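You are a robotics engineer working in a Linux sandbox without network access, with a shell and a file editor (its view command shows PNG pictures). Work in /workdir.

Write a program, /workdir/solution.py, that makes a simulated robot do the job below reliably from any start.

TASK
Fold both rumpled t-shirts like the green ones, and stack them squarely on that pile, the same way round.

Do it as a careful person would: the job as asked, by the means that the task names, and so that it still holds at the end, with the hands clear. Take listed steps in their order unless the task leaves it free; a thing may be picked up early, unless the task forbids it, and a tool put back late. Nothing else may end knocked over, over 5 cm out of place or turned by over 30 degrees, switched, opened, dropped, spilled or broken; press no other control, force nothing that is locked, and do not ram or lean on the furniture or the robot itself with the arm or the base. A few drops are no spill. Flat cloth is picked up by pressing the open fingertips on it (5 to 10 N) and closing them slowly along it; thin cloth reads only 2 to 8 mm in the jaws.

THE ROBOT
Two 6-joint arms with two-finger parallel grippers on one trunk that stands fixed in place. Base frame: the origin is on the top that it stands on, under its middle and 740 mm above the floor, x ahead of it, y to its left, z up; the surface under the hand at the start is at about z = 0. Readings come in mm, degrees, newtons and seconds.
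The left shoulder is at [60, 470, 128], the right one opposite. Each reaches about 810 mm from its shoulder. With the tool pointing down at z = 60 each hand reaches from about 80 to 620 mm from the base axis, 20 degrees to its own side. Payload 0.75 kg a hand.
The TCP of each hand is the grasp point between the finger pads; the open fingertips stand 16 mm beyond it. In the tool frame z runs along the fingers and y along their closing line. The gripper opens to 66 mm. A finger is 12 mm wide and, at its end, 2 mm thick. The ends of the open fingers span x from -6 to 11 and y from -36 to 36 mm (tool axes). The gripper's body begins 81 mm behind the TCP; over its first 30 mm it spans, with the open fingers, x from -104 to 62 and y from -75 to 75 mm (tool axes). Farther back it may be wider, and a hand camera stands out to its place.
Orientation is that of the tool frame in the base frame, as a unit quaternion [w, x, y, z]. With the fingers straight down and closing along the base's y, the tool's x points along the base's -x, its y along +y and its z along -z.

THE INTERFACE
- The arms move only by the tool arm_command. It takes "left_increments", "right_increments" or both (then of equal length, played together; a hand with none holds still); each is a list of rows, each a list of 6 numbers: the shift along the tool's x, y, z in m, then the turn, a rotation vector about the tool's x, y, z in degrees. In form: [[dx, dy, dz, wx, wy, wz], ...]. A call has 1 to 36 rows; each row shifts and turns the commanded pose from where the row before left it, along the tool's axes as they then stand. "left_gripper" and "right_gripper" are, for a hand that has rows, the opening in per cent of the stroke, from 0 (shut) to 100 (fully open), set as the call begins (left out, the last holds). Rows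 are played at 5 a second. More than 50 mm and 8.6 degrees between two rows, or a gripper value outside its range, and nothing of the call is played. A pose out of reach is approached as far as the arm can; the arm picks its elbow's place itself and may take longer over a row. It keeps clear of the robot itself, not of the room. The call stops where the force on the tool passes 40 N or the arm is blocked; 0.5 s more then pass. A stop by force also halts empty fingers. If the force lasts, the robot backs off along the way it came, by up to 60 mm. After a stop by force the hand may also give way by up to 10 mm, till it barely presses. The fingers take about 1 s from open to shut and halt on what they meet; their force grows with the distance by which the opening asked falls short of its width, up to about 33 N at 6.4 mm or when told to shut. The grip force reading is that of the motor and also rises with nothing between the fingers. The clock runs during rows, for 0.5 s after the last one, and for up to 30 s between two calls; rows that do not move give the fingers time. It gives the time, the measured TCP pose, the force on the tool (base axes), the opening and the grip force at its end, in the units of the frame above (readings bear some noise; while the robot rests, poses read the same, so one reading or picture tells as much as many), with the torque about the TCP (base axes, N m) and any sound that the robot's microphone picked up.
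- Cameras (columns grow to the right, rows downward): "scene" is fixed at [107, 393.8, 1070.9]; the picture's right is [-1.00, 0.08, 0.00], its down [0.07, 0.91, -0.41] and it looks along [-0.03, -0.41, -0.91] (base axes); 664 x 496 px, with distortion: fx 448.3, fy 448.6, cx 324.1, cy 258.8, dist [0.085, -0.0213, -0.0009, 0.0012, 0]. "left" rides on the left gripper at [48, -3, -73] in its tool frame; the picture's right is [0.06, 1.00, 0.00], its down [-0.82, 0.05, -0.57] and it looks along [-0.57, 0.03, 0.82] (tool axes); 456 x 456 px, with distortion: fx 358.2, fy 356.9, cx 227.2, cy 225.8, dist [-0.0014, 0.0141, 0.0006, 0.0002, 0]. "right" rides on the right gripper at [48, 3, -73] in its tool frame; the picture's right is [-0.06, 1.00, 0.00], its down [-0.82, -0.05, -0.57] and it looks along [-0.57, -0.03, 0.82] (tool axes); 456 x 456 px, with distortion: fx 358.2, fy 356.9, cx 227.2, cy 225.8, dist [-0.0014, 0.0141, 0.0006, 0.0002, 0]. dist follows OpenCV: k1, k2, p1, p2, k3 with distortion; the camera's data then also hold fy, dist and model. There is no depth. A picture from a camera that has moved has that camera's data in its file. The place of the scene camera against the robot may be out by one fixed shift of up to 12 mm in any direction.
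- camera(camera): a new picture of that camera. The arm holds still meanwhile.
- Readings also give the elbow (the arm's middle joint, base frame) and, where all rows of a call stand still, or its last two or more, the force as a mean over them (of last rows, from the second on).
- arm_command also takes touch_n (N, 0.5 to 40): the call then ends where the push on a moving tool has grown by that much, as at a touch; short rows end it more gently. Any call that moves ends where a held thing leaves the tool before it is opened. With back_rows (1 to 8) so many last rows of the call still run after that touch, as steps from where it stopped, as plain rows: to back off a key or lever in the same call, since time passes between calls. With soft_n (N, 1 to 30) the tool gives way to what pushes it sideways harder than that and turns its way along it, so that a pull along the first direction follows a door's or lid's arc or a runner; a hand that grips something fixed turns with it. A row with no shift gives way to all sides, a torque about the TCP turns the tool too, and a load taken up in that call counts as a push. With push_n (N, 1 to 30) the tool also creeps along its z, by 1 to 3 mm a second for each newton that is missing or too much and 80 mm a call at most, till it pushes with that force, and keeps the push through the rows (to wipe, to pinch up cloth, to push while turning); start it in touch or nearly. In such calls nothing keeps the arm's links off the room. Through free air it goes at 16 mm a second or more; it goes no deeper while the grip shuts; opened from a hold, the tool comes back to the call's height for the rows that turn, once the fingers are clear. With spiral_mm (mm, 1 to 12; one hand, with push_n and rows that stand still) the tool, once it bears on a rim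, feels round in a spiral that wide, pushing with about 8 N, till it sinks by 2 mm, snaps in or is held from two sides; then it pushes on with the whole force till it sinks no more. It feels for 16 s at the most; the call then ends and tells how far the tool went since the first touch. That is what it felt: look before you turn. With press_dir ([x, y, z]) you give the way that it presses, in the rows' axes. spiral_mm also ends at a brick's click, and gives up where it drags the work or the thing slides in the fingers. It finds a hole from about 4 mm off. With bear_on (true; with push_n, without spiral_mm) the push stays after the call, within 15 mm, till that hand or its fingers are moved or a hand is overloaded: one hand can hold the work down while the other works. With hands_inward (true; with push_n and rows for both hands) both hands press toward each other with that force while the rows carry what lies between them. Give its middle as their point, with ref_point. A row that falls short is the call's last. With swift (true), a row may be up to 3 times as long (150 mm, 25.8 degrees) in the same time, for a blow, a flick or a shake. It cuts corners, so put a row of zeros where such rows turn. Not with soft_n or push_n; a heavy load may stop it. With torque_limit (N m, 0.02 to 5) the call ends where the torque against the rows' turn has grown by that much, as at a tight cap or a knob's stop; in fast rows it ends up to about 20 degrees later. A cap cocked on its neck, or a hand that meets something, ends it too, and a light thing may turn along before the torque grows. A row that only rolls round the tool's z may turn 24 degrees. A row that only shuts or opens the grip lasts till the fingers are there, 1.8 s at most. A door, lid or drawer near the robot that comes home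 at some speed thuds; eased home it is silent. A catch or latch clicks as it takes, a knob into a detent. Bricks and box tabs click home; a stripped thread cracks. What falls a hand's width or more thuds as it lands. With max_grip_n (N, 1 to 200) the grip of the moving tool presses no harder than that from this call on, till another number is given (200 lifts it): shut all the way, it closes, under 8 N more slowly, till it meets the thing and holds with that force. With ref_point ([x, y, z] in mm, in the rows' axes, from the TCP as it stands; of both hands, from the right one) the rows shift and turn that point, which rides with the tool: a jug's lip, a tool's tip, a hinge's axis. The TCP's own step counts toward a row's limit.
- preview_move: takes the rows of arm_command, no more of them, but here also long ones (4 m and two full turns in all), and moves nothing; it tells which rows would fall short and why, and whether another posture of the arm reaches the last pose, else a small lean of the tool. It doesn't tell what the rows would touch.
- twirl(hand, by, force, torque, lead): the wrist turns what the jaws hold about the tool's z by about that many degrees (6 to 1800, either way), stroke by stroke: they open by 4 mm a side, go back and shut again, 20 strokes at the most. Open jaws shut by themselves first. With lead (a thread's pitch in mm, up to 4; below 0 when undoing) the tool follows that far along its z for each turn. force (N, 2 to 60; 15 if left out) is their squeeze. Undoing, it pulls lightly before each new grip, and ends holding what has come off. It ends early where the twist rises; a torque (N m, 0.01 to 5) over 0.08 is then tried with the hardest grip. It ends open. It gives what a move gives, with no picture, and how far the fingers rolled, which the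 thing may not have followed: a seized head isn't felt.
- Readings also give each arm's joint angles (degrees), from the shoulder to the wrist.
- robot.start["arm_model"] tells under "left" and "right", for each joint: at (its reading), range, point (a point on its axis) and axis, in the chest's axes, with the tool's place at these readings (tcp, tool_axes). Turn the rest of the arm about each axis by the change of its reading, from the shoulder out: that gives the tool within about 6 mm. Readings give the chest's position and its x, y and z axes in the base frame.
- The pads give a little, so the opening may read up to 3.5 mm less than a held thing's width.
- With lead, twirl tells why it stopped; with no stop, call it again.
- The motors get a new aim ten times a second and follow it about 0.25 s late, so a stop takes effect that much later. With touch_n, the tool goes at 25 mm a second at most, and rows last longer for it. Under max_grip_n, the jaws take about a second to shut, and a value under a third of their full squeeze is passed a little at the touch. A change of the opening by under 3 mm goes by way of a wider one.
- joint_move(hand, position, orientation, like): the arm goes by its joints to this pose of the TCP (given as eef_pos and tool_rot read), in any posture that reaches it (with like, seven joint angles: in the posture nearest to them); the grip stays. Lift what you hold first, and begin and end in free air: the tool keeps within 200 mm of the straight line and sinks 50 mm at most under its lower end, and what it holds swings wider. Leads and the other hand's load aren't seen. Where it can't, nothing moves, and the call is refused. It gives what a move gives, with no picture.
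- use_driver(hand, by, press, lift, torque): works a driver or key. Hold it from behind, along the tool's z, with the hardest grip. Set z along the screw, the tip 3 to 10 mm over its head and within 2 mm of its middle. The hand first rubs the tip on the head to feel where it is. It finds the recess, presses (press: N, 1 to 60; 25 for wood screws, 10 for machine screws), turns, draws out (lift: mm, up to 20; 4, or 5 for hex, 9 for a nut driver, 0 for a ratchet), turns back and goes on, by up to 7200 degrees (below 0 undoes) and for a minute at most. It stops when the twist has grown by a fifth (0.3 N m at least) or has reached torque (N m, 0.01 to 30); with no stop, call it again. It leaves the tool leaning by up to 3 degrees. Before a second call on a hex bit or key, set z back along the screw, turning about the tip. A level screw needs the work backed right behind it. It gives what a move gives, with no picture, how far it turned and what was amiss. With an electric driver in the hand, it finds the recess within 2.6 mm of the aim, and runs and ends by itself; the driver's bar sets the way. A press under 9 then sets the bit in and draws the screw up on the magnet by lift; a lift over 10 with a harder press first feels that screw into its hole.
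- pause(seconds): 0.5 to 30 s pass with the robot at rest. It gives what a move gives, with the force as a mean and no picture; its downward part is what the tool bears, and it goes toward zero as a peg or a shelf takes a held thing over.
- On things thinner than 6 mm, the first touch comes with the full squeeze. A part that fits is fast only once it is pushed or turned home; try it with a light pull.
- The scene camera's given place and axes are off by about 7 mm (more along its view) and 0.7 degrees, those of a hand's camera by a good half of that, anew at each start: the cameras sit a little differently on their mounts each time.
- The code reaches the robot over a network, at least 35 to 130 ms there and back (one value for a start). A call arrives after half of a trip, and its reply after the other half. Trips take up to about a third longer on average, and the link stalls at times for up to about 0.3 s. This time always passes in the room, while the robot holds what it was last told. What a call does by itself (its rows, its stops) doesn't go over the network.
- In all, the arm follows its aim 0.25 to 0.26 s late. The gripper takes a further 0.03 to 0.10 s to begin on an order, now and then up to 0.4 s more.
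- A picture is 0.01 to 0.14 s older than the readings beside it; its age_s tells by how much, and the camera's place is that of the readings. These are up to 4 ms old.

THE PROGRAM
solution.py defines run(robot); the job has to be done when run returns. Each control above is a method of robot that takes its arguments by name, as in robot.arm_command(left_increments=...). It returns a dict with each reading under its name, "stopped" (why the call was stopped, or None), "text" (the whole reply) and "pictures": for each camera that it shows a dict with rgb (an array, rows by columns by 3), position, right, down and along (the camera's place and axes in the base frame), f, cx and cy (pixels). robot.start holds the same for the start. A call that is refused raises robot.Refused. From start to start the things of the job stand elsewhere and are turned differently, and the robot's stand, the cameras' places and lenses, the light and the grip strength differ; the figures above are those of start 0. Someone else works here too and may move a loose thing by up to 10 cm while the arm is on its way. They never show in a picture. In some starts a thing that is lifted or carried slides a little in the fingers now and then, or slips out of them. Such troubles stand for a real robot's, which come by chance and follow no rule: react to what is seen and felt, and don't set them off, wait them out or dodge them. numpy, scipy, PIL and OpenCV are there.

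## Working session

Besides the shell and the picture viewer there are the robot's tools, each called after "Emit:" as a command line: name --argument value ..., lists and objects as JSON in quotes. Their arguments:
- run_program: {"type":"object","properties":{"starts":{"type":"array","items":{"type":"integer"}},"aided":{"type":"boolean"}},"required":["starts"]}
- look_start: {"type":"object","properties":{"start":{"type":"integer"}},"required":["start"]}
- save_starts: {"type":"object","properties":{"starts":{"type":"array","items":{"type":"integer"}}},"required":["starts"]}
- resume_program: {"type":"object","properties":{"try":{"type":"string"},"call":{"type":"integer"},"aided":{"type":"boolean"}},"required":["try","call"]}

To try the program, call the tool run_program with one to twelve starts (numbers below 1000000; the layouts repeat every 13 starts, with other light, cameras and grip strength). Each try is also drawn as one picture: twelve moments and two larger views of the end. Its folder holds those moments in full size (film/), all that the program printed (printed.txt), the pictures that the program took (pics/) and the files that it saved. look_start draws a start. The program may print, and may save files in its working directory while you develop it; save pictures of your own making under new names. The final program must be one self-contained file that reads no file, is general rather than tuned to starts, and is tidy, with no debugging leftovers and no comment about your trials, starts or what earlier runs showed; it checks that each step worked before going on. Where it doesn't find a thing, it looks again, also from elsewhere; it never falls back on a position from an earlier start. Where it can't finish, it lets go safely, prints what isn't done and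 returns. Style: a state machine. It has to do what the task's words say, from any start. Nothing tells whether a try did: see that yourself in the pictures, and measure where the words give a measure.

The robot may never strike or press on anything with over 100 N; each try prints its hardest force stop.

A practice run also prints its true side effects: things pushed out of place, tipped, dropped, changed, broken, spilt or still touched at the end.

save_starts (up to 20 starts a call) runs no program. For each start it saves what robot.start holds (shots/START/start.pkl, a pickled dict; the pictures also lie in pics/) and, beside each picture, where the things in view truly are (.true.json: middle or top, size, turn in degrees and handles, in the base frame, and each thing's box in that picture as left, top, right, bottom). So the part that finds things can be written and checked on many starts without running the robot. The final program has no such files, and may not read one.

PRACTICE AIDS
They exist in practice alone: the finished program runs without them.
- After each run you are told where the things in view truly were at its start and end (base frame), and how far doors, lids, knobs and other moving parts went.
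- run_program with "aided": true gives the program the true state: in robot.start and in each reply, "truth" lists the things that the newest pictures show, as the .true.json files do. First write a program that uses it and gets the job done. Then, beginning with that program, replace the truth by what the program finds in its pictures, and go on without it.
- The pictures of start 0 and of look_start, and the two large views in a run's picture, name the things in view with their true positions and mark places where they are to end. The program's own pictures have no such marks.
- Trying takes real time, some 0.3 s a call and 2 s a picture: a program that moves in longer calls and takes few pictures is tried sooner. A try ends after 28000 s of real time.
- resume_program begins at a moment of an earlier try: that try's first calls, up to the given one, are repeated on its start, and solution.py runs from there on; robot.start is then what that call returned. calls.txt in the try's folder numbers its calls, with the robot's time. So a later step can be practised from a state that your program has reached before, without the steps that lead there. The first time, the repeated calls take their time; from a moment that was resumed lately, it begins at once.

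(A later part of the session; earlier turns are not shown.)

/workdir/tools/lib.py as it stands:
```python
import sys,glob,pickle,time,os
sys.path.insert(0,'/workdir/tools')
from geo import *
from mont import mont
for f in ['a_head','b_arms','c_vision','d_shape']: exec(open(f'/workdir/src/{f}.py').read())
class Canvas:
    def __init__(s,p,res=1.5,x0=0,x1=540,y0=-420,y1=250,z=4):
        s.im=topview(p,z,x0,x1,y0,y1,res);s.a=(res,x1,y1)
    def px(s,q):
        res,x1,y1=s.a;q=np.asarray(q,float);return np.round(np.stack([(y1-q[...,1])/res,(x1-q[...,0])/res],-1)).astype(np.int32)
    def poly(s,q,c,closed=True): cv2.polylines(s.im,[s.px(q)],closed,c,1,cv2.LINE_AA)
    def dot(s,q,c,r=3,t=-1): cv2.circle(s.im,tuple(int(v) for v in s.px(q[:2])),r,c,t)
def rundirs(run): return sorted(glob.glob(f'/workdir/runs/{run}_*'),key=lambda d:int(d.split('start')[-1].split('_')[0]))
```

```bash
cd /workdir && cat src/e_hands.py src/d_shape.py
```

```text
# ---------------------------------------------------------------- handling cloth

TRAVEL_HEIGHT = 125.0
PINCH_GAP, PINCH_PUSH = 34.0, 6.0


class Grip:
    """Where the open jaws come down, and the heading along which they close.

    With slant, the finger toward that heading stands higher. With follow at 1, that finger keeps its place as they close.
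    """

    def __init__(self, centre, closing, gap=PINCH_GAP, slant=0.0, follow=0.0):
        self.centre, self.closing, self.gap, self.slant = np.asarray(centre, float), closing, gap, slant
        ahead, self.raised = gap / 2 * towards(slant)
        self.shift = follow * ahead * towards(closing)
        self.held = self.centre + ahead * towards(closing)


def edge_grip(edge, inward, bite, gap=PINCH_GAP, slant=0.0, follow=0.0):
    """A grip with one finger outside an edge and the other that far inside it."""
    return Grip(edge + (bite - gap / 2 * towards(slant)[0]) * inward, heading(inward), gap, slant, follow)


def arc(start, end, height):
    """Way points that turn held cloth over like a page, from one pose to another."""
    return [start + (end - start) * share + [0, 0, height * lift, 0, 0, 0]
            for share, lift in ((0.1, 0.65), (0.45, 1), (0.8, 0.7), (1, 0.15), (1, 0))]


class Hands:
    """Looks for cloth, pinches it up, carries it and lets it go. Places are on the map unless they are poses."""

    def __init__(self, robot):
        self.arms = Arms(robot)
        self.eyes = Eyes(robot, self.arms)
        self.offset = {h: np.zeros(2) for h in HANDS}
        self.floor = {h: 0.0 for h in HANDS}
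        self.tried = []

    # -------- looking

    def rest(self, hand, watched, choice=0):
        """A pose beside the work in which the arm does not hide the watched places from the scene camera."""
        arms, camera = self.arms, self.eyes.scene_camera
        rays = np.c_[watched, np.zeros(len(watched))] - camera
        rays /= np.linalg.norm(rays, axis=1)[:, None]
        ranked = []
        for inward in (0, -20, 25, 50, 70):
            bearing = -SIDE[hand] * inward
            p = pose(arms.shoulder[hand][:2] + 320 * towards(bearing), 260 if inward < 0 else 200, bearing)
            if p[1] < 500:
                balls = arms.balls(hand, p)
                gaps = np.linalg.norm(np.cross((balls[:, :3] - camera)[:, None], rays), axis=2) - balls[:, 3:]
                ranked.append((np.mean(gaps.min(axis=0) < 15) + abs(inward) / 1000, p))
        return sorted(ranked, key=lambda r: r[0])[choice % len(ranked)][1]

    def travel(self, ways, **options):
        """Takes empty hands up from the table and through their way points, one before the other if they would meet."""
        arms = self.arms
        up = {h: arms.at_height(h, max(TRAVEL_HEIGHT, arms.aim[h][2])) for h in ways}
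        plans = [{h: [up[h], up[h] if h == late else way[0], *way] for h, way in ways.items()} for late in ways]
        together = {h: [up[h], *way] for h, way in ways.items()}
        if len(ways) == 2 and arms.clearance_on(together, swing=True) < 4:
            together = max([together, *plans], key=lambda plan: arms.clearance_on(plan, swing=True))
        arms.move(together, swing=True, speed=400, swift=True, **options)

    def park(self, watched, hands=HANDS, choice=0):
        ways = {h: [self.rest(h, watched, choice)] for h in hands}
        ways = {h: way for h, way in ways.items() if norm(way[0] - self.arms.aim[h]) > 1}
        if ways:
            self.travel(ways, wait=1)
            for h in ways:
                log('   resync', h, self.arms.lag(h))
                self.arms.resync(h)

    def view_from(self, hand, *way):
        self.travel({hand: way}, wait=2, jaws={hand: STROKE})
        return self.eyes.view(hand)

    def view_of(self, xy):
        """The view of a place on the table by the nearer hand's camera."""
        arms = self.arms
        hand = arms.nearest_hand(xy)
        bearing, radius = arms.bearing(hand, xy), np.clip(arms.radius(hand, xy) - 110, 220, 450)
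        return self.view_from(hand, pose(arms.shoulder[hand][:2] + radius * towards(bearing), 270.0, bearing))

    def scene_views(self, watched):
        for choice in range(4):
            self.park(watched, choice=choice)
            yield self.eyes.view("scene")

    def hand_views(self):
        for hand, inward in itertools.product(HANDS, (85, 55, 25, 0)):
            yield self.view_of(self.arms.shoulder[hand][:2] + 380 * towards(-SIDE[hand] * inward))

    def look(self, colour, watched, z):
        """The cloth as the scene camera sees it with the arms out of the way; the hands' cameras add what it misses."""
        off_scene = self.eyes.off_scene
        best, hidden = None, 0.9
        for tries, view in enumerate(self.scene_views(watched)):
            sight = view.sight(colour, z).main_part()
            if sight.hidden_share(off_scene) < hidden:
                best, hidden = sight, sight.hidden_share(off_scene)
            log('look', area(sight.cloth), sight.hidden_share(off_scene))
            if hidden < 0.12 + 0.06 * tries:
                break
        if best is None:
            best = max((view.sight(colour, z).main_part() for view in self.hand_views()), key=lambda s: area(s.cloth))
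            if area(best.cloth) < 8000:
                raise Setback("a shirt is not to be seen")
            return best
        cut_off = MAP_XY[best.cloth & off_scene]
        if len(cut_off) > 40:
            spot = cut_off.mean(axis=0)
            near = self.view_of(spot).sight(colour, z)
            shift, agreement = match(near, best, spot, np.zeros(2), 50.0, 130.0)
            log('patched', spot, shift, agreement)
            best = best.patched(off_scene, near, shift).main_part()
        return best

    def locate(self, hand, sight, colour, z):
        """Finds, with the hand's camera, how far its readings lie from the map here."""
        tips = self.arms.tips(hand)[:2]
        guess, doubt = self.eyes.offset(hand, tips)
        offset, agreement = match(self.eyes.view(hand).sight(colour, z), sight, tips, guess, doubt + 6)
        log('match', hand, tips, 'guess', guess, 'got', offset, agreement)
        if agreement > 0.88 and norm(offset - guess) < 3 * doubt + 15:
            self.eyes.learn(hand, tips, offset, 5.0)
            return offset
        return guess

    # -------- taking hold

    def holds(self, hand):
        return self.arms.jaws[hand] == 0 and 0.8 < self.arms.opening(hand) < 25

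    def held_at(self, hand):
        return self.arms.tips(hand)[:2] - self.offset[hand]

    def postures(self, grips, care, level=0.0, **limits):
        """The poses for these grips, and their cost."""
        arms = self.arms
        return arms.best_postures({h: arms.postures(h, self.eyes.for_arm(h, g.centre), level, g.closing, care, g.slant, **limits)
                                   for h, g in grips.items()})

    def press(self, ways, push, **options):
        """A move in which the hands also creep along their fingers till they push with this force."""
        arms = self.arms
        arms.move(ways, push_n=push, **options)
        for h in ways:
            fingers = arms.axes(h)[:, 2]
            crept = np.r_[fingers * (fingers @ (arms.tips(h) - arms.sent[h][:3]) + 1.5), 0, 0, 0]
            arms.sent[h], arms.aim[h] = arms.sent[h] + crept, arms.aim[h] + crept

    def touch_down(self, grips, sight, colour, care=1.0, level=0.0, thickness=4.0, hover=32.0, push=PINCH_PUSH, **limits):
        """Sets the open fingertips on the cloth at each grip, led by the hands' cameras."""
        arms = self.arms
        self.tried += [grip.centre for grip in grips.values()]
        poses, _ = self.postures(grips, care, level, **limits)
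        if not poses:
            raise Setback("the hands cannot get at the cloth")
        log('pinch', {h: np.round(p).tolist() for h, p in poses.items()}, arms.clearance(poses))
        ways = {}
        for h, p in poses.items():
            heights = level + hover + grips[h].raised + np.array([45, 15, 0])
            ways[h] = [pose(p, z, *p[3:]) for z in (max(TRAVEL_HEIGHT, heights[0]), *heights)]
        self.travel(ways, jaws={h: g.gap for h, g in grips.items()})
        if self.eyes.view("scene").sight(colour, level + thickness).has_moved_since(sight):
            raise Missed("the shirt has been moved")
        for h, grip in grips.items():
            self.offset[h] = self.locate(h, sight, colour, level + thickness)
            step = grip.centre - self.held_at(h)
            low = level + max(thickness - grip.raised, grip.raised) + 8
            ways[h] = [arms.shifted(h, step, down) + np.r_[0, 0, 0, arms.lag(h)[3:]] for down in (-5, low - arms.tips(h)[2])]
        arms.move(ways, speed=120)
        misses = {h: g.centre - self.held_at(h) for h, g in grips.items()}
        self.press({h: arms.shifted(h, np.clip(miss, -6, 6)) for h, miss in misses.items()}, push, wait=3 + int(thickness / 4))
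        too_light = {h: arms.aim[h] for h in grips if arms.push(h) < 0.6 * push}
        if too_light and thickness < 20:
            self.press(too_light, push, wait=2)
        for h in grips: log('contact', h, 'miss', grips[h].centre - self.held_at(h), 'z', arms.tips(h)[2] - grips[h].raised, 'F', arms.push(h))
        if P.get('peek'): peek(self, *grips)

    def pinch(self, grips, sight, colour, rock=0.0, **how):
        """Presses the open fingertips on the cloth at each grip and closes them along it."""
        arms = self.arms
        self.touch_down(grips, sight, colour, **how)
        ease = {h: np.clip((arms.push(h) - 14) / 3, -1.5, 3.5) for h in grips}
        closed = {h: arms.shifted(h, g.shift, ease[h], rock * towards(g.closing)) for h, g in grips.items()}
        try:
            arms.move(closed, speed=30, wait=3, jaws=dict.fromkeys(grips, 0.0))
        except Blocked:
            # Cloth that bunches under the fingertips can stop them; a little higher they shut.
            arms.move({h: p + [0, 0, 2, 0, 0, 0] for h, p in closed.items()}, speed=30, wait=4, jaws=dict.fromkeys(grips, 0.0))
        for h in grips:
            self.floor[h] = arms.tips(h)[2]
            log('pinched', h, 'miss', grips[h].held - self.held_at(h), arms.tips(h)[2], arms.opening(h))
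        if P.get('peek'): peek(self, *grips)
        if not all(self.holds(h) for h in grips):
            self.let_go({h: -2 * g.shift for h, g in grips.items()})
            raise Missed("a hand caught no cloth")

    # -------- carrying and letting go

    def carry(self, ways, holding=None, **options):
        """A move after which the hands must still hold their cloth."""
        self.arms.move(ways, **options)
        for hand in ways if holding is None else holding:
            if not self.holds(hand):
                raise Setback(f"the cloth slipped from the {hand} hand")

    def trace(self, ways, holding=None, **options):
        """Goes through the way points one by one, each time making up for the lag of the soft joints."""
        arms = self.arms
        for points in zip(*ways.values()):
            lags = {h: arms.lag(h) if arms.tips(h)[2] > self.floor[h] + 3 else pose((0, 0), 10, 0) for h in ways}
            self.carry({h: p + lags[h] for h, p in zip(ways, points)}, holding, **options)
            log('   traced', {h: (p - arms.measured(h)).round().astype(int).tolist() for h, p in zip(ways, points)})
            if P.get('peek', 0) > 1: peek(self, 'scene')

    def let_go(self, wipes, gap=22.0, rise=0.0):
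        """Opens the jaws and draws each hand off low in its direction, which brushes the pinched edge flat."""
        arms = self.arms
        ways = {h: [arms.measured(h) + np.r_[share * wipe, (0.3 + 0.7 * share) * rise, 0, 0, 0] for share in (0.5, 1)]
                for h, wipe in wipes.items()}
        arms.move({h: arms.shifted(h, z=0.3 * rise) for h in wipes}, jaws=dict.fromkeys(wipes, gap))
        if any(wipe.any() for wipe in wipes.values()):
            self.trace(ways, [], speed=120)
        arms.move({h: arms.shifted(h, 0.2 * wipe, 75) for h, wipe in wipes.items()})

    def set_down(self, place):
        """Lowers what the hands still hold onto the table near this place, and opens them."""
        arms = self.arms
        holding = [h for h in HANDS if self.holds(h)]
        if any(arms.tips(h)[2] > 50 for h in holding):
            self.park([place], [h for h in HANDS if h not in holding])
            step = place - np.mean([arms.aim[h][:2] for h in holding], axis=0)
            step -= np.clip(step, -60, 60)
            rise = max(0.0, 320 - arms.aim[holding[0]][2]) if norm(step) > 120 else 0.0
            arms.move({h: [arms.shifted(h, 0.1 * step, 0.7 * rise), arms.shifted(h, step, rise),
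                           arms.shifted(h, step, 50 - arms.aim[h][2]) * [1, 1, 1, 1, 0.4, 0]] for h in holding})
        self.let_go({h: np.zeros(2) for h in HANDS}, gap=45.0)


# ---------------------------------------------------------------- the shape of a t-shirt
# The pattern has x from the hem to the neck and y to the side, in mm.

HEM, ARMPIT, CUFF_LOW, CUFF_TOP = (0, 144), (232, 144), (226, 188), (306, 230)
SHOULDER, NECK, NAPE, CHEST = (349, 126), (385, 50), (373, 0), (268, 0)
PRINT_RADIUS = 40.0
HALF_PATTERN = np.array([HEM, ARMPIT, CUFF_LOW, CUFF_TOP, SHOULDER, NECK], float)
PATTERN = np.vstack([HALF_PATTERN, NAPE, HALF_PATTERN[::-1] * [1, -1]])
COARSE = 3


def both_sides(point):
    return np.array([point, point], float) * [[1, 1], [1, -1]]


def evenly(polygon, step):
    closed = np.vstack([polygon, polygon[:1]])
    along = np.r_[0, np.cumsum(np.linalg.norm(np.diff(closed, axis=0), axis=1))]
    at = np.linspace(0, along[-1], int(along[-1] / step), endpoint=False)
    return np.c_[np.interp(at, along, closed[:, 0]), np.interp(at, along, closed[:, 1])]


def filled(polygons, shape=MAP_XY.shape[:2], corner=MAP_CORNER, cell=CELL):
    mask = np.zeros(shape, np.uint8)
    for polygon in polygons:
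        cv2.fillPoly(mask, [np.round((polygon - corner)[:, ::-1] / cell * 16).astype(np.int32)], 1, shift=4)
    return mask > 0


class Lie:
    """How a shirt lies: the pattern, doubled over along one line.

    The values are the line's middle and heading on the table, the same in the pattern,
    and the share of its extent that the cloth keeps on either side of the line and along it.
    """

    RIM = evenly(PATTERN, 12.0)

    def __init__(self, values, score=0.0):
        self.values, self.score = np.array(values, float), score

    def from_line(self, points):
        return turned(np.asarray(points) - self.values[3:5], -self.values[5])

    def on_table(self, local):
        depth = np.abs(local[..., 1]) * np.where(local[..., 1] > 0, *self.values[6:8])
        kept = 1 - (1 - self.values[8]) * np.exp(-depth / 200)
        return self.values[:2] + turned(np.stack([local[..., 0] * kept, depth], axis=-1), self.values[2])

    def place(self, points):
        return self.on_table(self.from_line(points))

    def parts(self):
        local = self.from_line(self.RIM)
        return [self.on_table(local[side]) for side in (local[:, 1] > 0, local[:, 1] <= 0) if side.sum() > 2]


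def climb(score, values, steps):
    """Raises the score by changing one value at a time."""
    best = score(values)
    for scale in (1.0, 0.5, 0.25):
        for _ in range(6):
            before = best
            for step in np.vstack([np.diag(steps), -np.diag(steps)]) * scale:
                trial = score(values + step)
                if trial > best:
                    values, best = values + step, trial
            if best < before + 0.001:
                break
    return values, best


def find_lies(sight):
    """The ways of lying that explain the outline and the print best, the best first."""
    line = outline(sight.cloth)
    low, high = cell_of(line.min(axis=0) - 160), cell_of(line.max(axis=0) + 160)
    window = (slice(low[0], high[0], COARSE), slice(low[1], high[1], COARSE))
    cloth = sight.cloth[window]
    # Tips of cloth and notches between them tell the most.
    share = ndimage.gaussian_filter(cloth.astype(float), 25 / (COARSE * CELL))
    gain = np.where(cloth, 1 + 12 * (1 - share) ** 3, -(0.8 + 12 * share ** 3) * np.where(sight.free[window], 1, 0.3))
    gain /= gain[cloth].sum()
    printed = MAP_XY[sight.printed][::8]
    usual = np.array([0.93, 0.93, 0.88])

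    def score(values):
        lie = Lie(values)
        total = gain[filled(lie.parts(), cloth.shape, MAP_XY[low[0], low[1]], COARSE * CELL)].sum()
        if len(printed):
            beyond = np.linalg.norm(printed - lie.place(CHEST), axis=1) - PRINT_RADIUS
            total -= min(0.2, np.mean(np.maximum(beyond, 0) ** 2) / 110.0 ** 2)
        return total - 0.5 * np.sum((values[6:] - usual) ** 2) - 2 * np.sum(np.maximum(values[6:] - 1, 0))

    hull = cv2.approxPolyDP(cv2.convexHull(line.astype(np.float32)), 20, True)[:, 0]
    guesses = []
    for a, b in sorted(zip(hull, np.roll(hull, -1, axis=0)), key=lambda edge: -norm(edge[1] - edge[0]))[:2]:
        for angle in range(0, 181, 10):
            local = turned(Lie.RIM, -angle)
            options = []
            for level in np.arange(local[:, 1].min() + 3, local[:, 1].max() + 10, 20.0):
                cut = local[np.abs(local[:, 1] - level) < 16, 0]
                middle = turned([(cut.min() + cut.max()) / 2, level], angle)
                options.append(np.r_[(a + b) / 2, heading(b - a), middle, angle, usual])
            guesses.append(max(options, key=score))
    steps = [14, 14, 4, 14, 14, 5, 0.07, 0.07, 0.05]
    lies = [Lie(*climb(score, values, steps)) for values in sorted(guesses, key=score, reverse=True)[:24]]
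    return sorted(lies, key=lambda lie: -lie.score)


class Frame:
    """Axes on the table."""

    def __init__(self, origin, angle):
        self.origin, self.angle = np.asarray(origin, float), wrap(angle)
        self.ahead, self.aside = towards(angle), towards(angle + 90)

    def place(self, points):
        return self.origin + turned(points, self.angle)

    def local(self, points):
        return turned(np.asarray(points) - self.origin, -self.angle)


def fit_open(sight):
    """The frame in which the pattern lies best on the cloth, and the share by which the two overlap."""
    cloth = sight.cloth
    beyond = CELL * (ndimage.distance_transform_edt(~cloth) - ndimage.distance_transform_edt(cloth))
    weights = np.where(np.abs(Lie.RIM[:, 1]) > HEM[1] + 5, 0.3, 1.0)

    def misfit(values):
        cells = (Frame(values[:2], values[2]).place(Lie.RIM * values[3:]) - MAP_CORNER) / CELL
        return np.r_[weights * ndimage.map_coordinates(beyond, cells.T, order=1, mode="nearest"), 100 * (values[3:] - 1)]

    fits = []
    for angle in range(0, 360, 45):
        start = np.r_[MAP_XY[cloth].mean(axis=0) - 0.52 * NECK[0] * towards(angle), angle, 1, 1]
        values = optimize.least_squares(misfit, start, loss="soft_l1", f_scale=8, x_scale=[1, 1, 0.3, 0.005, 0.005],
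                                        bounds=([-np.inf] * 3 + [0.85, 0.85], [np.inf] * 3 + [1.1, 1.1])).x
        frame = Frame(values[:2], values[2])
        pattern = filled([frame.place(PATTERN)])
        fits.append((frame, area(pattern & cloth) / area(pattern | cloth)))
    return max(fits, key=lambda fit: fit[1])


def side_frame(sight, frame, side):
    """The frame of an open shirt, made exact by the seam on one side and the hem next to it."""
    def edge(middle, size):
        line = frame.local(outline(sight.cloth))
        part = line[np.all(np.abs(line - middle) < size, axis=1)]
        if len(part) < 10:
            raise Setback("the shirt does not lie where it was spread")
        return part

    along_seam = (115, side * 200), (85, 140)
    frame = Frame(frame.origin, frame.angle + np.degrees(np.polyfit(*edge(*along_seam).T, 1)[0]))
    seam = np.median(edge(*along_seam)[:, 1])
    hem = np.median(edge((-20, seam - side * 45), (100, 30))[:, 0])
    return Frame(frame.place((hem, seam - side * HEM[1])), frame.angle)


class Block:
    """The rectangle that a folded shirt fills, with its length along about the given heading."""

    def __init__(self, mask, angle):
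        line = outline(mask)

        def beyond(values):
            return np.max(np.abs(Frame(values[:2], values[2]).local(line)) - values[3:] / 2, axis=1)

        angle += wrap(cv2.minAreaRect(line.astype(np.float32))[2] - angle, 90.0)
        start = np.r_[MAP_XY[mask].mean(axis=0), angle, np.ptp(turned(line, -angle), axis=0) - 10]
        values = optimize.least_squares(beyond, start, loss="soft_l1", f_scale=3).x
        self.frame = Frame(values[:2], values[2])
        self.size = values[3:] + CELL
        self.sticks_out = float(beyond(values).max())
        self.full = area(mask & filled([self.corners()])) / np.prod(self.size)

    def corners(self):
        return self.frame.place(np.array([[1, 1], [-1, 1], [-1, -1], [1, -1]]) * self.size / 2)


def reach(points, axis, at, sign=1):
    """How far the points go along one axis, toward this sign, where they cross the given value on the other."""
    if not len(points):
        raise Setback("there is no cloth where it should be")
    off = np.abs(points[:, 1 - axis] - at)
    return sign * float(np.max(sign * points[off < off.min() + 4, axis]))


class Pile:
    """The folded green shirts and what has been laid on them, as the hand next to them sees them from above.

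    Block is the outline of the green ones in that view; offsets takes a place in it to each arm's readings.
    The cloth of the topmost colour is widest at the height rim, and ends at the height top.
    """

    SHIRT_HEIGHT = 27.0

    def __init__(self, hand, block, offset, top):
        self.hand, self.block, self.rim, self.top = hand, block, 5.0, top
        self.offsets = dict.fromkeys(HANDS, offset)
        self.top_colour, self.top_block = GREEN, block

    def frame(self):
        return Frame(self.block.frame.origin + self.offsets[self.hand], self.block.frame.angle)

    def corners(self):
        return self.block.corners() + self.offsets[self.hand]

    def distance(self, points):
        beyond = np.c_[np.abs(self.frame().local(points[:, :2])) - self.block.size / 2, points[:, 2] - self.top - 10]
        return np.linalg.norm(np.maximum(beyond, 0), axis=1)

    def follow(self, top_block):
        """Takes the whole pile to have moved as its top shirt has."""
        old, new, frame = self.top_block.frame, top_block.frame, self.block.frame
        turn = wrap(new.angle - old.angle)
        if (norm(new.origin - old.origin) > 10 or abs(turn) > 4) and norm(top_block.size - self.top_block.size) < 15:
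            self.top_block = top_block
            self.block.frame = Frame(new.place(old.local(frame.origin)), frame.angle + turn)

    def add(self, colour, block):
        self.top_colour, self.top_block = colour, block
        self.rim, self.top = self.top + 13, self.top + self.SHIRT_HEIGHT
```

```bash
cd /workdir && COLS=6 python3 tools/pk.py 020 check_stack '[-1]' 320
```

```text
(no output)
```

View /workdir/pics/m1.png

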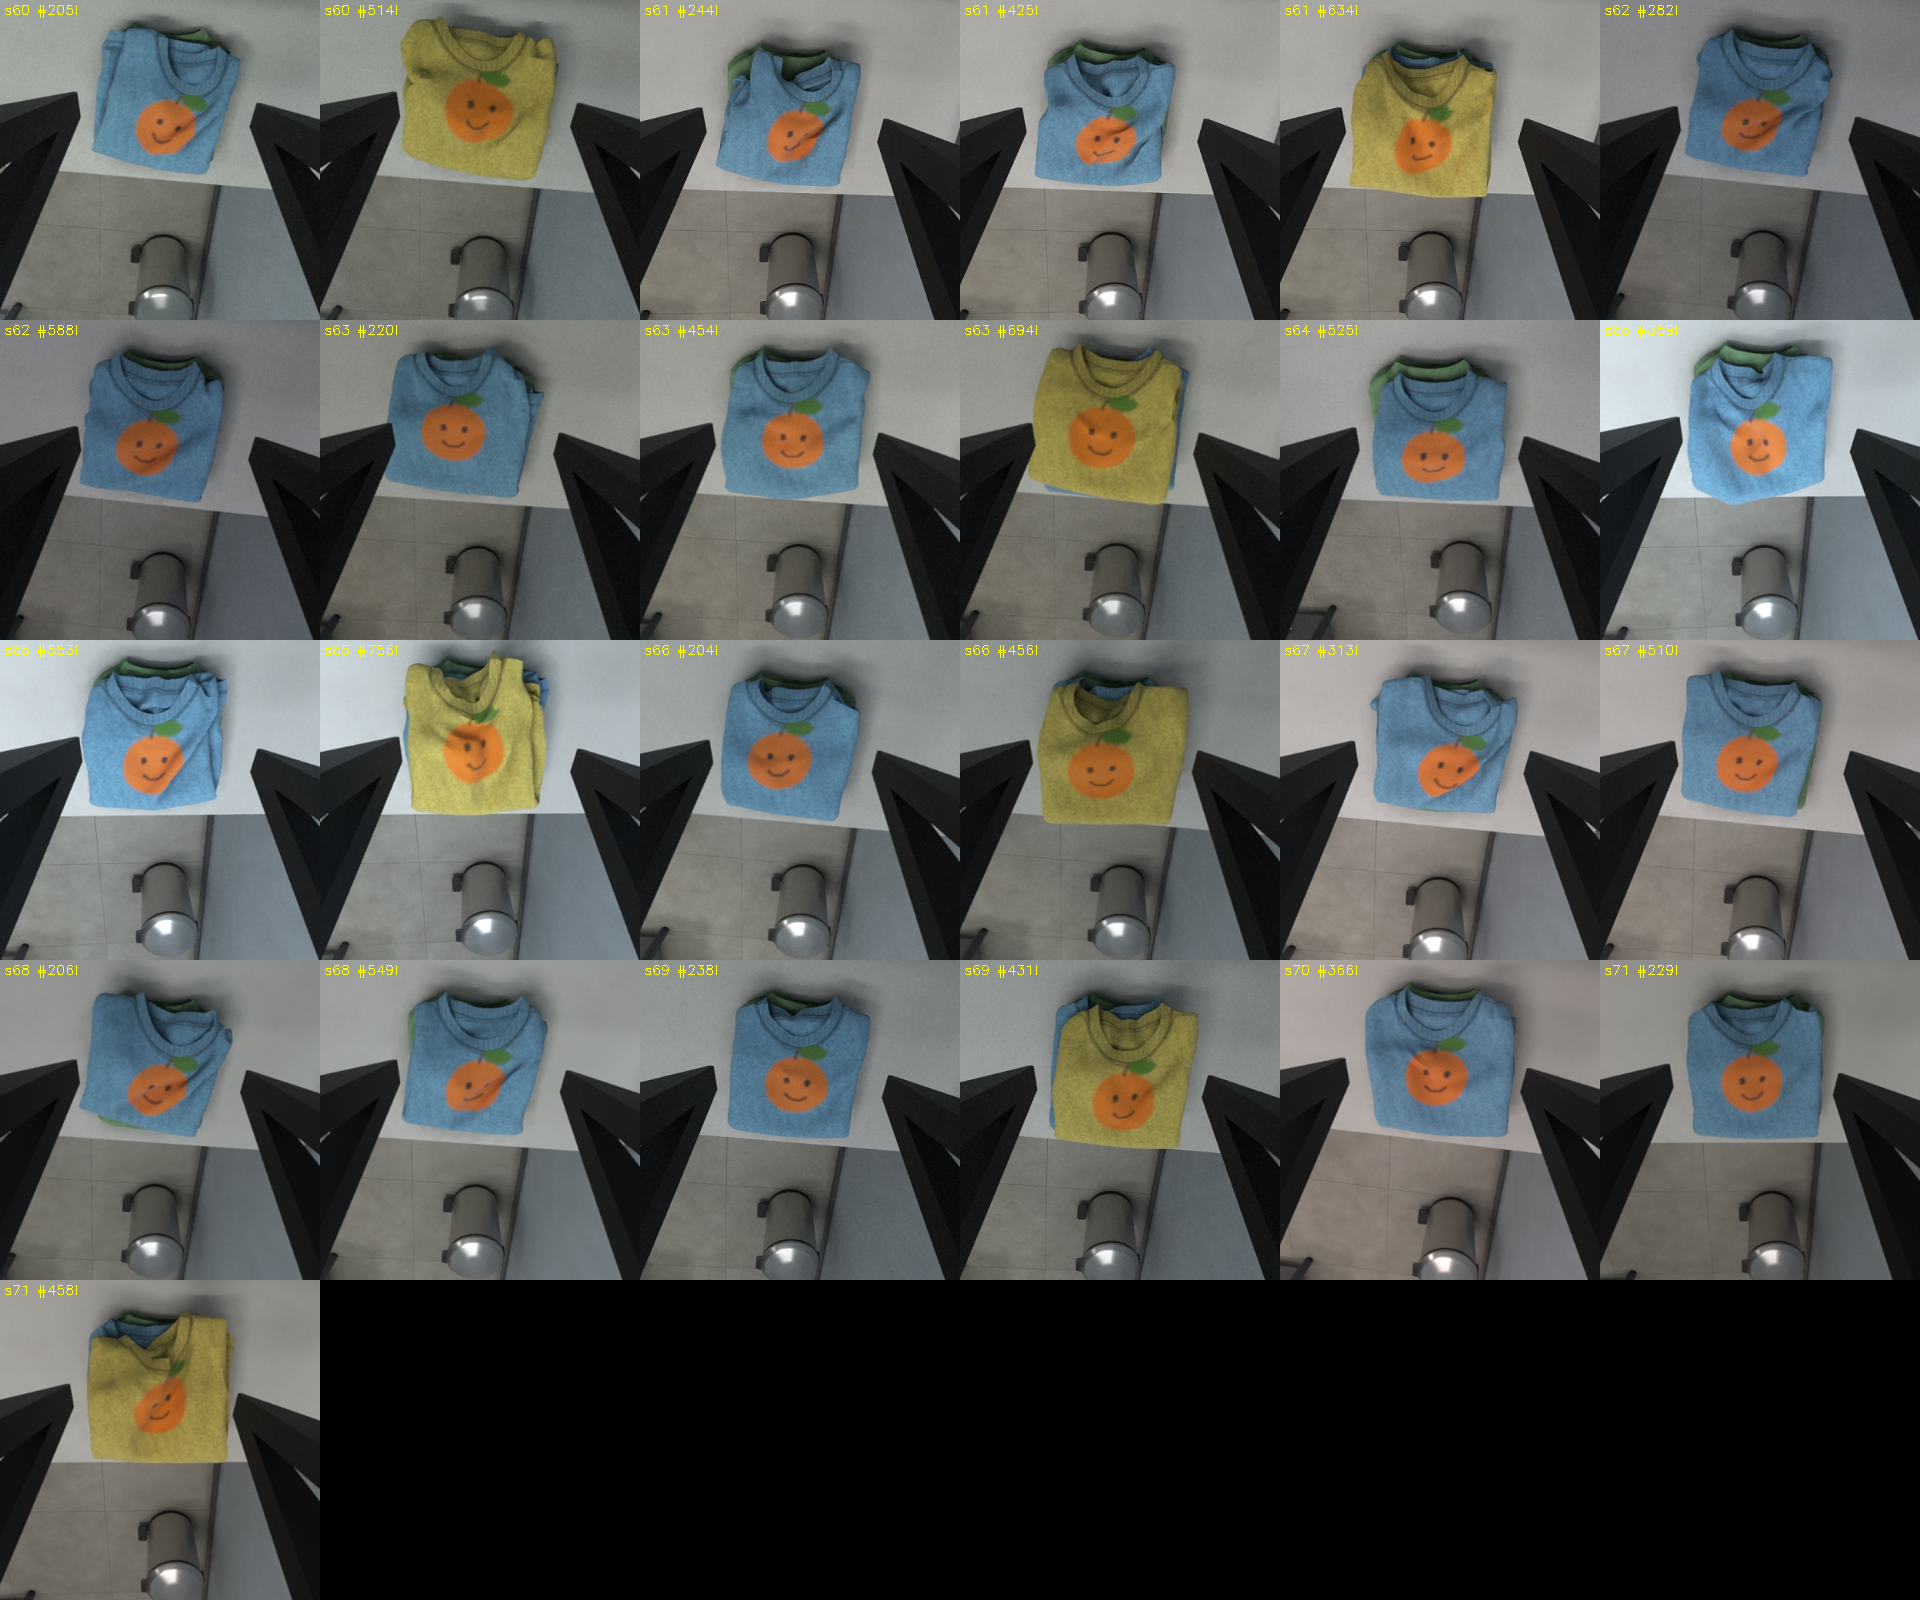

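```bash
cd /workdir && COLS=6 python3 tools/pk.py 019 check_stack '[-1]' 320; diff src_v019/f_job.py src/f_job.py; for d in runs/019_start*; do grep -E "\] (packet|stacked)" $d/log.txt | cut -c1-200 | sed "s/^/${d##*start} /"; done
```

```text
18c18
<         self.frame = None
---
>         self.frame = self.lower_edges = None
149,150c149,150
<         """Whether no grip has been tried at this place since the shirt was last laid down."""
<         return all(norm(xy - tried) > 35 for tried in self.hands.tried)
---
>         """Whether a grip at this place has failed less than twice since the shirt was last laid down."""
>         return sum(norm(xy - tried) < 35 for tried in self.hands.tried) < 2
292d291
<         hold = hold if face > 0 else P.get('over', 100.0)
344c343
<         crease = self.pile.block.size[1] / 2 + 2
---
>         crease = self.pile.block.size[1] / 2 - 1
346c345
<             first_crease = [-reach(local, 1, along, -1) for along in (20, 110, 200, 290)]
---
>             first_crease = [-reach(local, 1, along, -1) for along in (40, 120, 200, 290)]
350c349
<             crease += np.clip(crease - np.mean(first_crease), -6, 12)
---
>             crease += np.clip(crease - np.mean(first_crease), -6, 8)
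404a404
>         sides = np.array([reach(local, 1, hem + 45, SIDE[h]) for h in HANDS])
417,418c417,418
<         sides = [reach(local, 1, hem + drawn + 45, side) for side in (1, -1)]
<         middle = np.mean(sides) if np.ptp(sides) > self.pile.block.size[1] - 30 else 0.0
---
>         drift = np.array([reach(local, 1, hem + drawn + 45, SIDE[h]) for h in HANDS]) - sides
>         sides += drift.mean() if np.ptp(drift) < 10 else 0.0
420c420,421
<         overlap = np.clip(2 * self.pile.block.size[0] + 36 - (neck - hem), 20, 28)
---
>         self.shirt.lower_edges = {h: frame.place((hem + drawn + 45, aside)) for h, aside in zip(HANDS, sides)}
>         overlap = np.clip(2 * self.pile.block.size[0] + 30 - (neck - hem), 14, 20)
424c425
<             end = frame.place((drawn + hem - overlap + neck - along, middle + aside - SIDE[h])) + hands.offset[h]
---
>             end = frame.place((drawn + hem - overlap + neck - along, sides.mean() + aside - SIDE[h])) + hands.offset[h]
427c428
<         log('half', hem, neck, overlap, 'drawn', drawn, middle, {h: frame.local(g.held).round().tolist() for h, g in grips.items()})
---
>         log('half', hem, neck, overlap, 'drawn', drawn, sides, {h: frame.local(g.held).round().tolist() for h, g in grips.items()})
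437c438
<         if np.abs(packet.size - self.pile.block.size - (2, 7)).max() > 21:
---
>         if np.abs(packet.size - self.pile.block.size - (2, 4)).max() > 21:
439c440
<         if packet.sticks_out > 17 or packet.full < 0.92:
---
>         if packet.sticks_out > 17 or packet.full < 0.945:
453c454
<         p = self.arms.tipped(hand, pile.goal().place(xy) + pile.offsets[hand], pile.top + height, yaw, tilt)
---
>         p = self.arms.tipped(hand, pile.block.frame.place(xy) + pile.offsets[hand], pile.top + height, yaw, tilt)
465,466c466,467
<                 p = self.over_pile(hand, corner, 40.0, wrap(pile.goal().angle + 180), (0.0, 0.0))
<                 near = self.hands.view_from(hand, p + [0, 0, 55, 0, 0, 0], p).sight(pile.top_colour, pile.foot + 5)
---
>                 p = self.over_pile(hand, corner, 40.0, wrap(pile.block.frame.angle + 180), (0.0, 0.0))
>                 near = self.hands.view_from(hand, p + [0, 0, 55, 0, 0, 0], p).sight(pile.top_colour, pile.rim)
483c484
<         frame, goal = packet.frame, pile.goal()
---
>         frame, goal = packet.frame, pile.block.frame
485,488c486,494
<         along = packet.size[0] / 2 - 52
<         grips = {h: edge_grip(frame.place((along, reach(local, 1, along, -SIDE[h]))), SIDE[h] * frame.aside,
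<                               33.0, gap=45.0, slant=11.0, follow=0.7) for h in HANDS}
<         hands.pinch(grips, self.sight, self.shirt.colour, rock=12.0, care=10.0, thickness=12.0, hover=45.0, push=5.0, twists=(-70, 115))
---
>         along = packet.size[0] / 2 - 55
>         grips, bites = {}, {}
>         for h in HANDS:
>             edge, inward = frame.place((along, reach(local, 1, along, -SIDE[h]))), SIDE[h] * frame.aside
>             # The jaws have to get round the lower half too, whose edge may lie hidden under the upper one.
>             bites[h] = np.clip(31 + (self.shirt.lower_edges[h] - edge) @ inward, 34, 46)
>             grips[h] = edge_grip(edge, inward, bites[h], gap=bites[h] + 12, slant=620 / (bites[h] + 12), follow=0.7)
>         log('bites', bites)
>         hands.pinch(grips, self.sight, self.shirt.colour, rock=9.0, care=10.0, thickness=12.0, hover=45.0, push=5.0, twists=(-70, 115))
493c499
<             return {h: [self.over_pile(h, frame.local(grips[h].held) - (back * drop, 2 * SIDE[h]), 21 + up * drop, *grasps[h])
---
>             return {h: [self.over_pile(h, frame.local(grips[h].held) - (6 + back * drop, 2 * SIDE[h]), 21 + up * drop, *grasps[h])
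504c510
<             hands.let_go({hand: -35 * SIDE[hand] * goal.aside}, gap=26.0, rise=rise)
---
>             hands.let_go({hand: -(bites[hand] + 2) * SIDE[hand] * goal.aside}, gap=26.0, rise=rise)
516c522
<         if np.abs(np.abs(edges) - pile.block.size / 2 - 2).max() > 23:
---
>         if np.abs(np.abs(edges) - pile.block.size / 2 - 1).max() > 21 or abs(wrap(block.frame.angle - pile.block.frame.angle)) > 9:
546c552
<         checks_first = state in (self.swing_strip, self.fold_in_half, self.stack)
---
>         checks_first = state in (self.swing_strip, self.fold_in_half, self.aim_at_pile, self.stack, self.check_stack)
49 [ 2338] packet [278.3, -92.3] -169.1 [192.5, 198.2] 9.93 0.96 None
49 [ 2620] stacked [1.3, 3.7] 0.76 [181.3, 204.7] 15.38 0.96 [[-4.4, 14.7], [2.6, 23.8]] is not the size of the green ones
49 [ 5115] packet [281.3, -81.3] -165.62 [184.5, 172.2] 6.48 0.99 None
49 [ 5414] stacked [11.8, -2.3] -0.42 [177.5, 181.6] 12.9 0.98 [[-16.6, 7.4], [11.1, 3.9]] None
51 [ 2362] packet [256.2, -103.9] -156.07 [182.5, 170.3] 8.47 0.97 None
51 [ 2657] stacked [7.1, -4.1] 3.29 [177.5, 178.5] 13.15 0.97 [[-10.4, 11.9], [10.1, 4.5]] None
51 [ 4343] packet [249.7, -105.7] -157.58 [189.8, 170.2] 8.06 0.97 None
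51 [ 4736] stacked [-0.7, -16.5] 2.62 [181.7, 165.1] 16.15 0.96 [[-1.1, 19.4], [7.1, -17.2]] None
52 [ 2093] packet [283.9, -98.5] -163.32 [192.9, 180.7] 13.11 0.98 None
52 [ 2428] stacked [7.5, 11.1] -0.17 [189.9, 185.8] 13.41 0.98 [[-6.1, -4.0], [11.9, 19.1]] None
52 [ 4195] packet [280.6, -106.1] -160.83 [191.2, 187.7] 14.31 0.97 None
52 [ 4628] stacked [2.9, 11.2] -0.81 [180.0, 191.0] 11.9 0.96 [[-5.8, -1.0], [4.5, 21.5]] None
53 [ 1936] packet [271.0, -107.9] -156.74 [181.7, 177.3] 6.83 0.98 None
53 [ 2338] stacked [-0.1, -0.4] 5.03 [181.1, 180.5] 12.28 0.97 [[-0.4, 10.6], [0.5, 10.1]] None
53 [ 3752] packet [293.9, -108.8] -159.43 [189.8, 174.6] 10.32 0.97 None
53 [ 4240] stacked [-13.9, -8.6] 15.83 [183.1, 175.0] 10.47 0.95 [[22.2, 21.6], [1.2, -8.1]] None
55 [ 1753] packet [265.2, -91.0] -164.73 [189.7, 176.4] 8.65 0.98 None
55 [ 2112] stacked [8.4, 7.5] -4.51 [185.5, 175.9] 12.7 0.97 [[-6.3, -4.7], [9.1, 13.4]] None
55 [ 5286] packet [278.3, -100.2] -160.85 [184.1, 193.5] 7.13 0.98 None
55 [ 5590] stacked [9.9, 2.7] -6.2 [177.8, 198.5] 16.37 0.97 [[-10.2, 14.6], [8.4, 18.1]] None
57 [ 2265] packet [287.7, -140.3] -168.83 [189.0, 173.4] 4.77 0.99 None
57 [ 2563] stacked [2.7, -1.5] 3.46 [178.0, 178.1] 8.07 0.98 [[-7.5, 9.7], [1.9, 7.1]] None
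58 [ 1380] packet [256.4, -77.4] -163.36 [183.2, 195.4] 7.78 0.97 None
58 [ 1673] stacked [-1.6, 6.0] 1.2 [185.6, 198.7] 10.0 0.97 [[1.0, 9.9], [0.1, 20.8]] None
58 [ 4982] packet [257.7, -98.1] -160.72 [185.8, 192.7] 5.77 0.97 None
58 [ 5328] stacked [-12.2, 7.6] -3.63 [185.6, 187.8] 13.8 0.94 [[13.7, 5.3], [-10.0, 22.8]] None
59 [ 5305] packet [276.4, -68.3] -163.75 [185.8, 185.8] 6.6 0.97 None
59 [ 5577] stacked [-11.3, 7.3] -0.26 [193.6, 191.3] 15.89 0.96 [[17.8, 4.0], [-2.4, 21.8]] None
```

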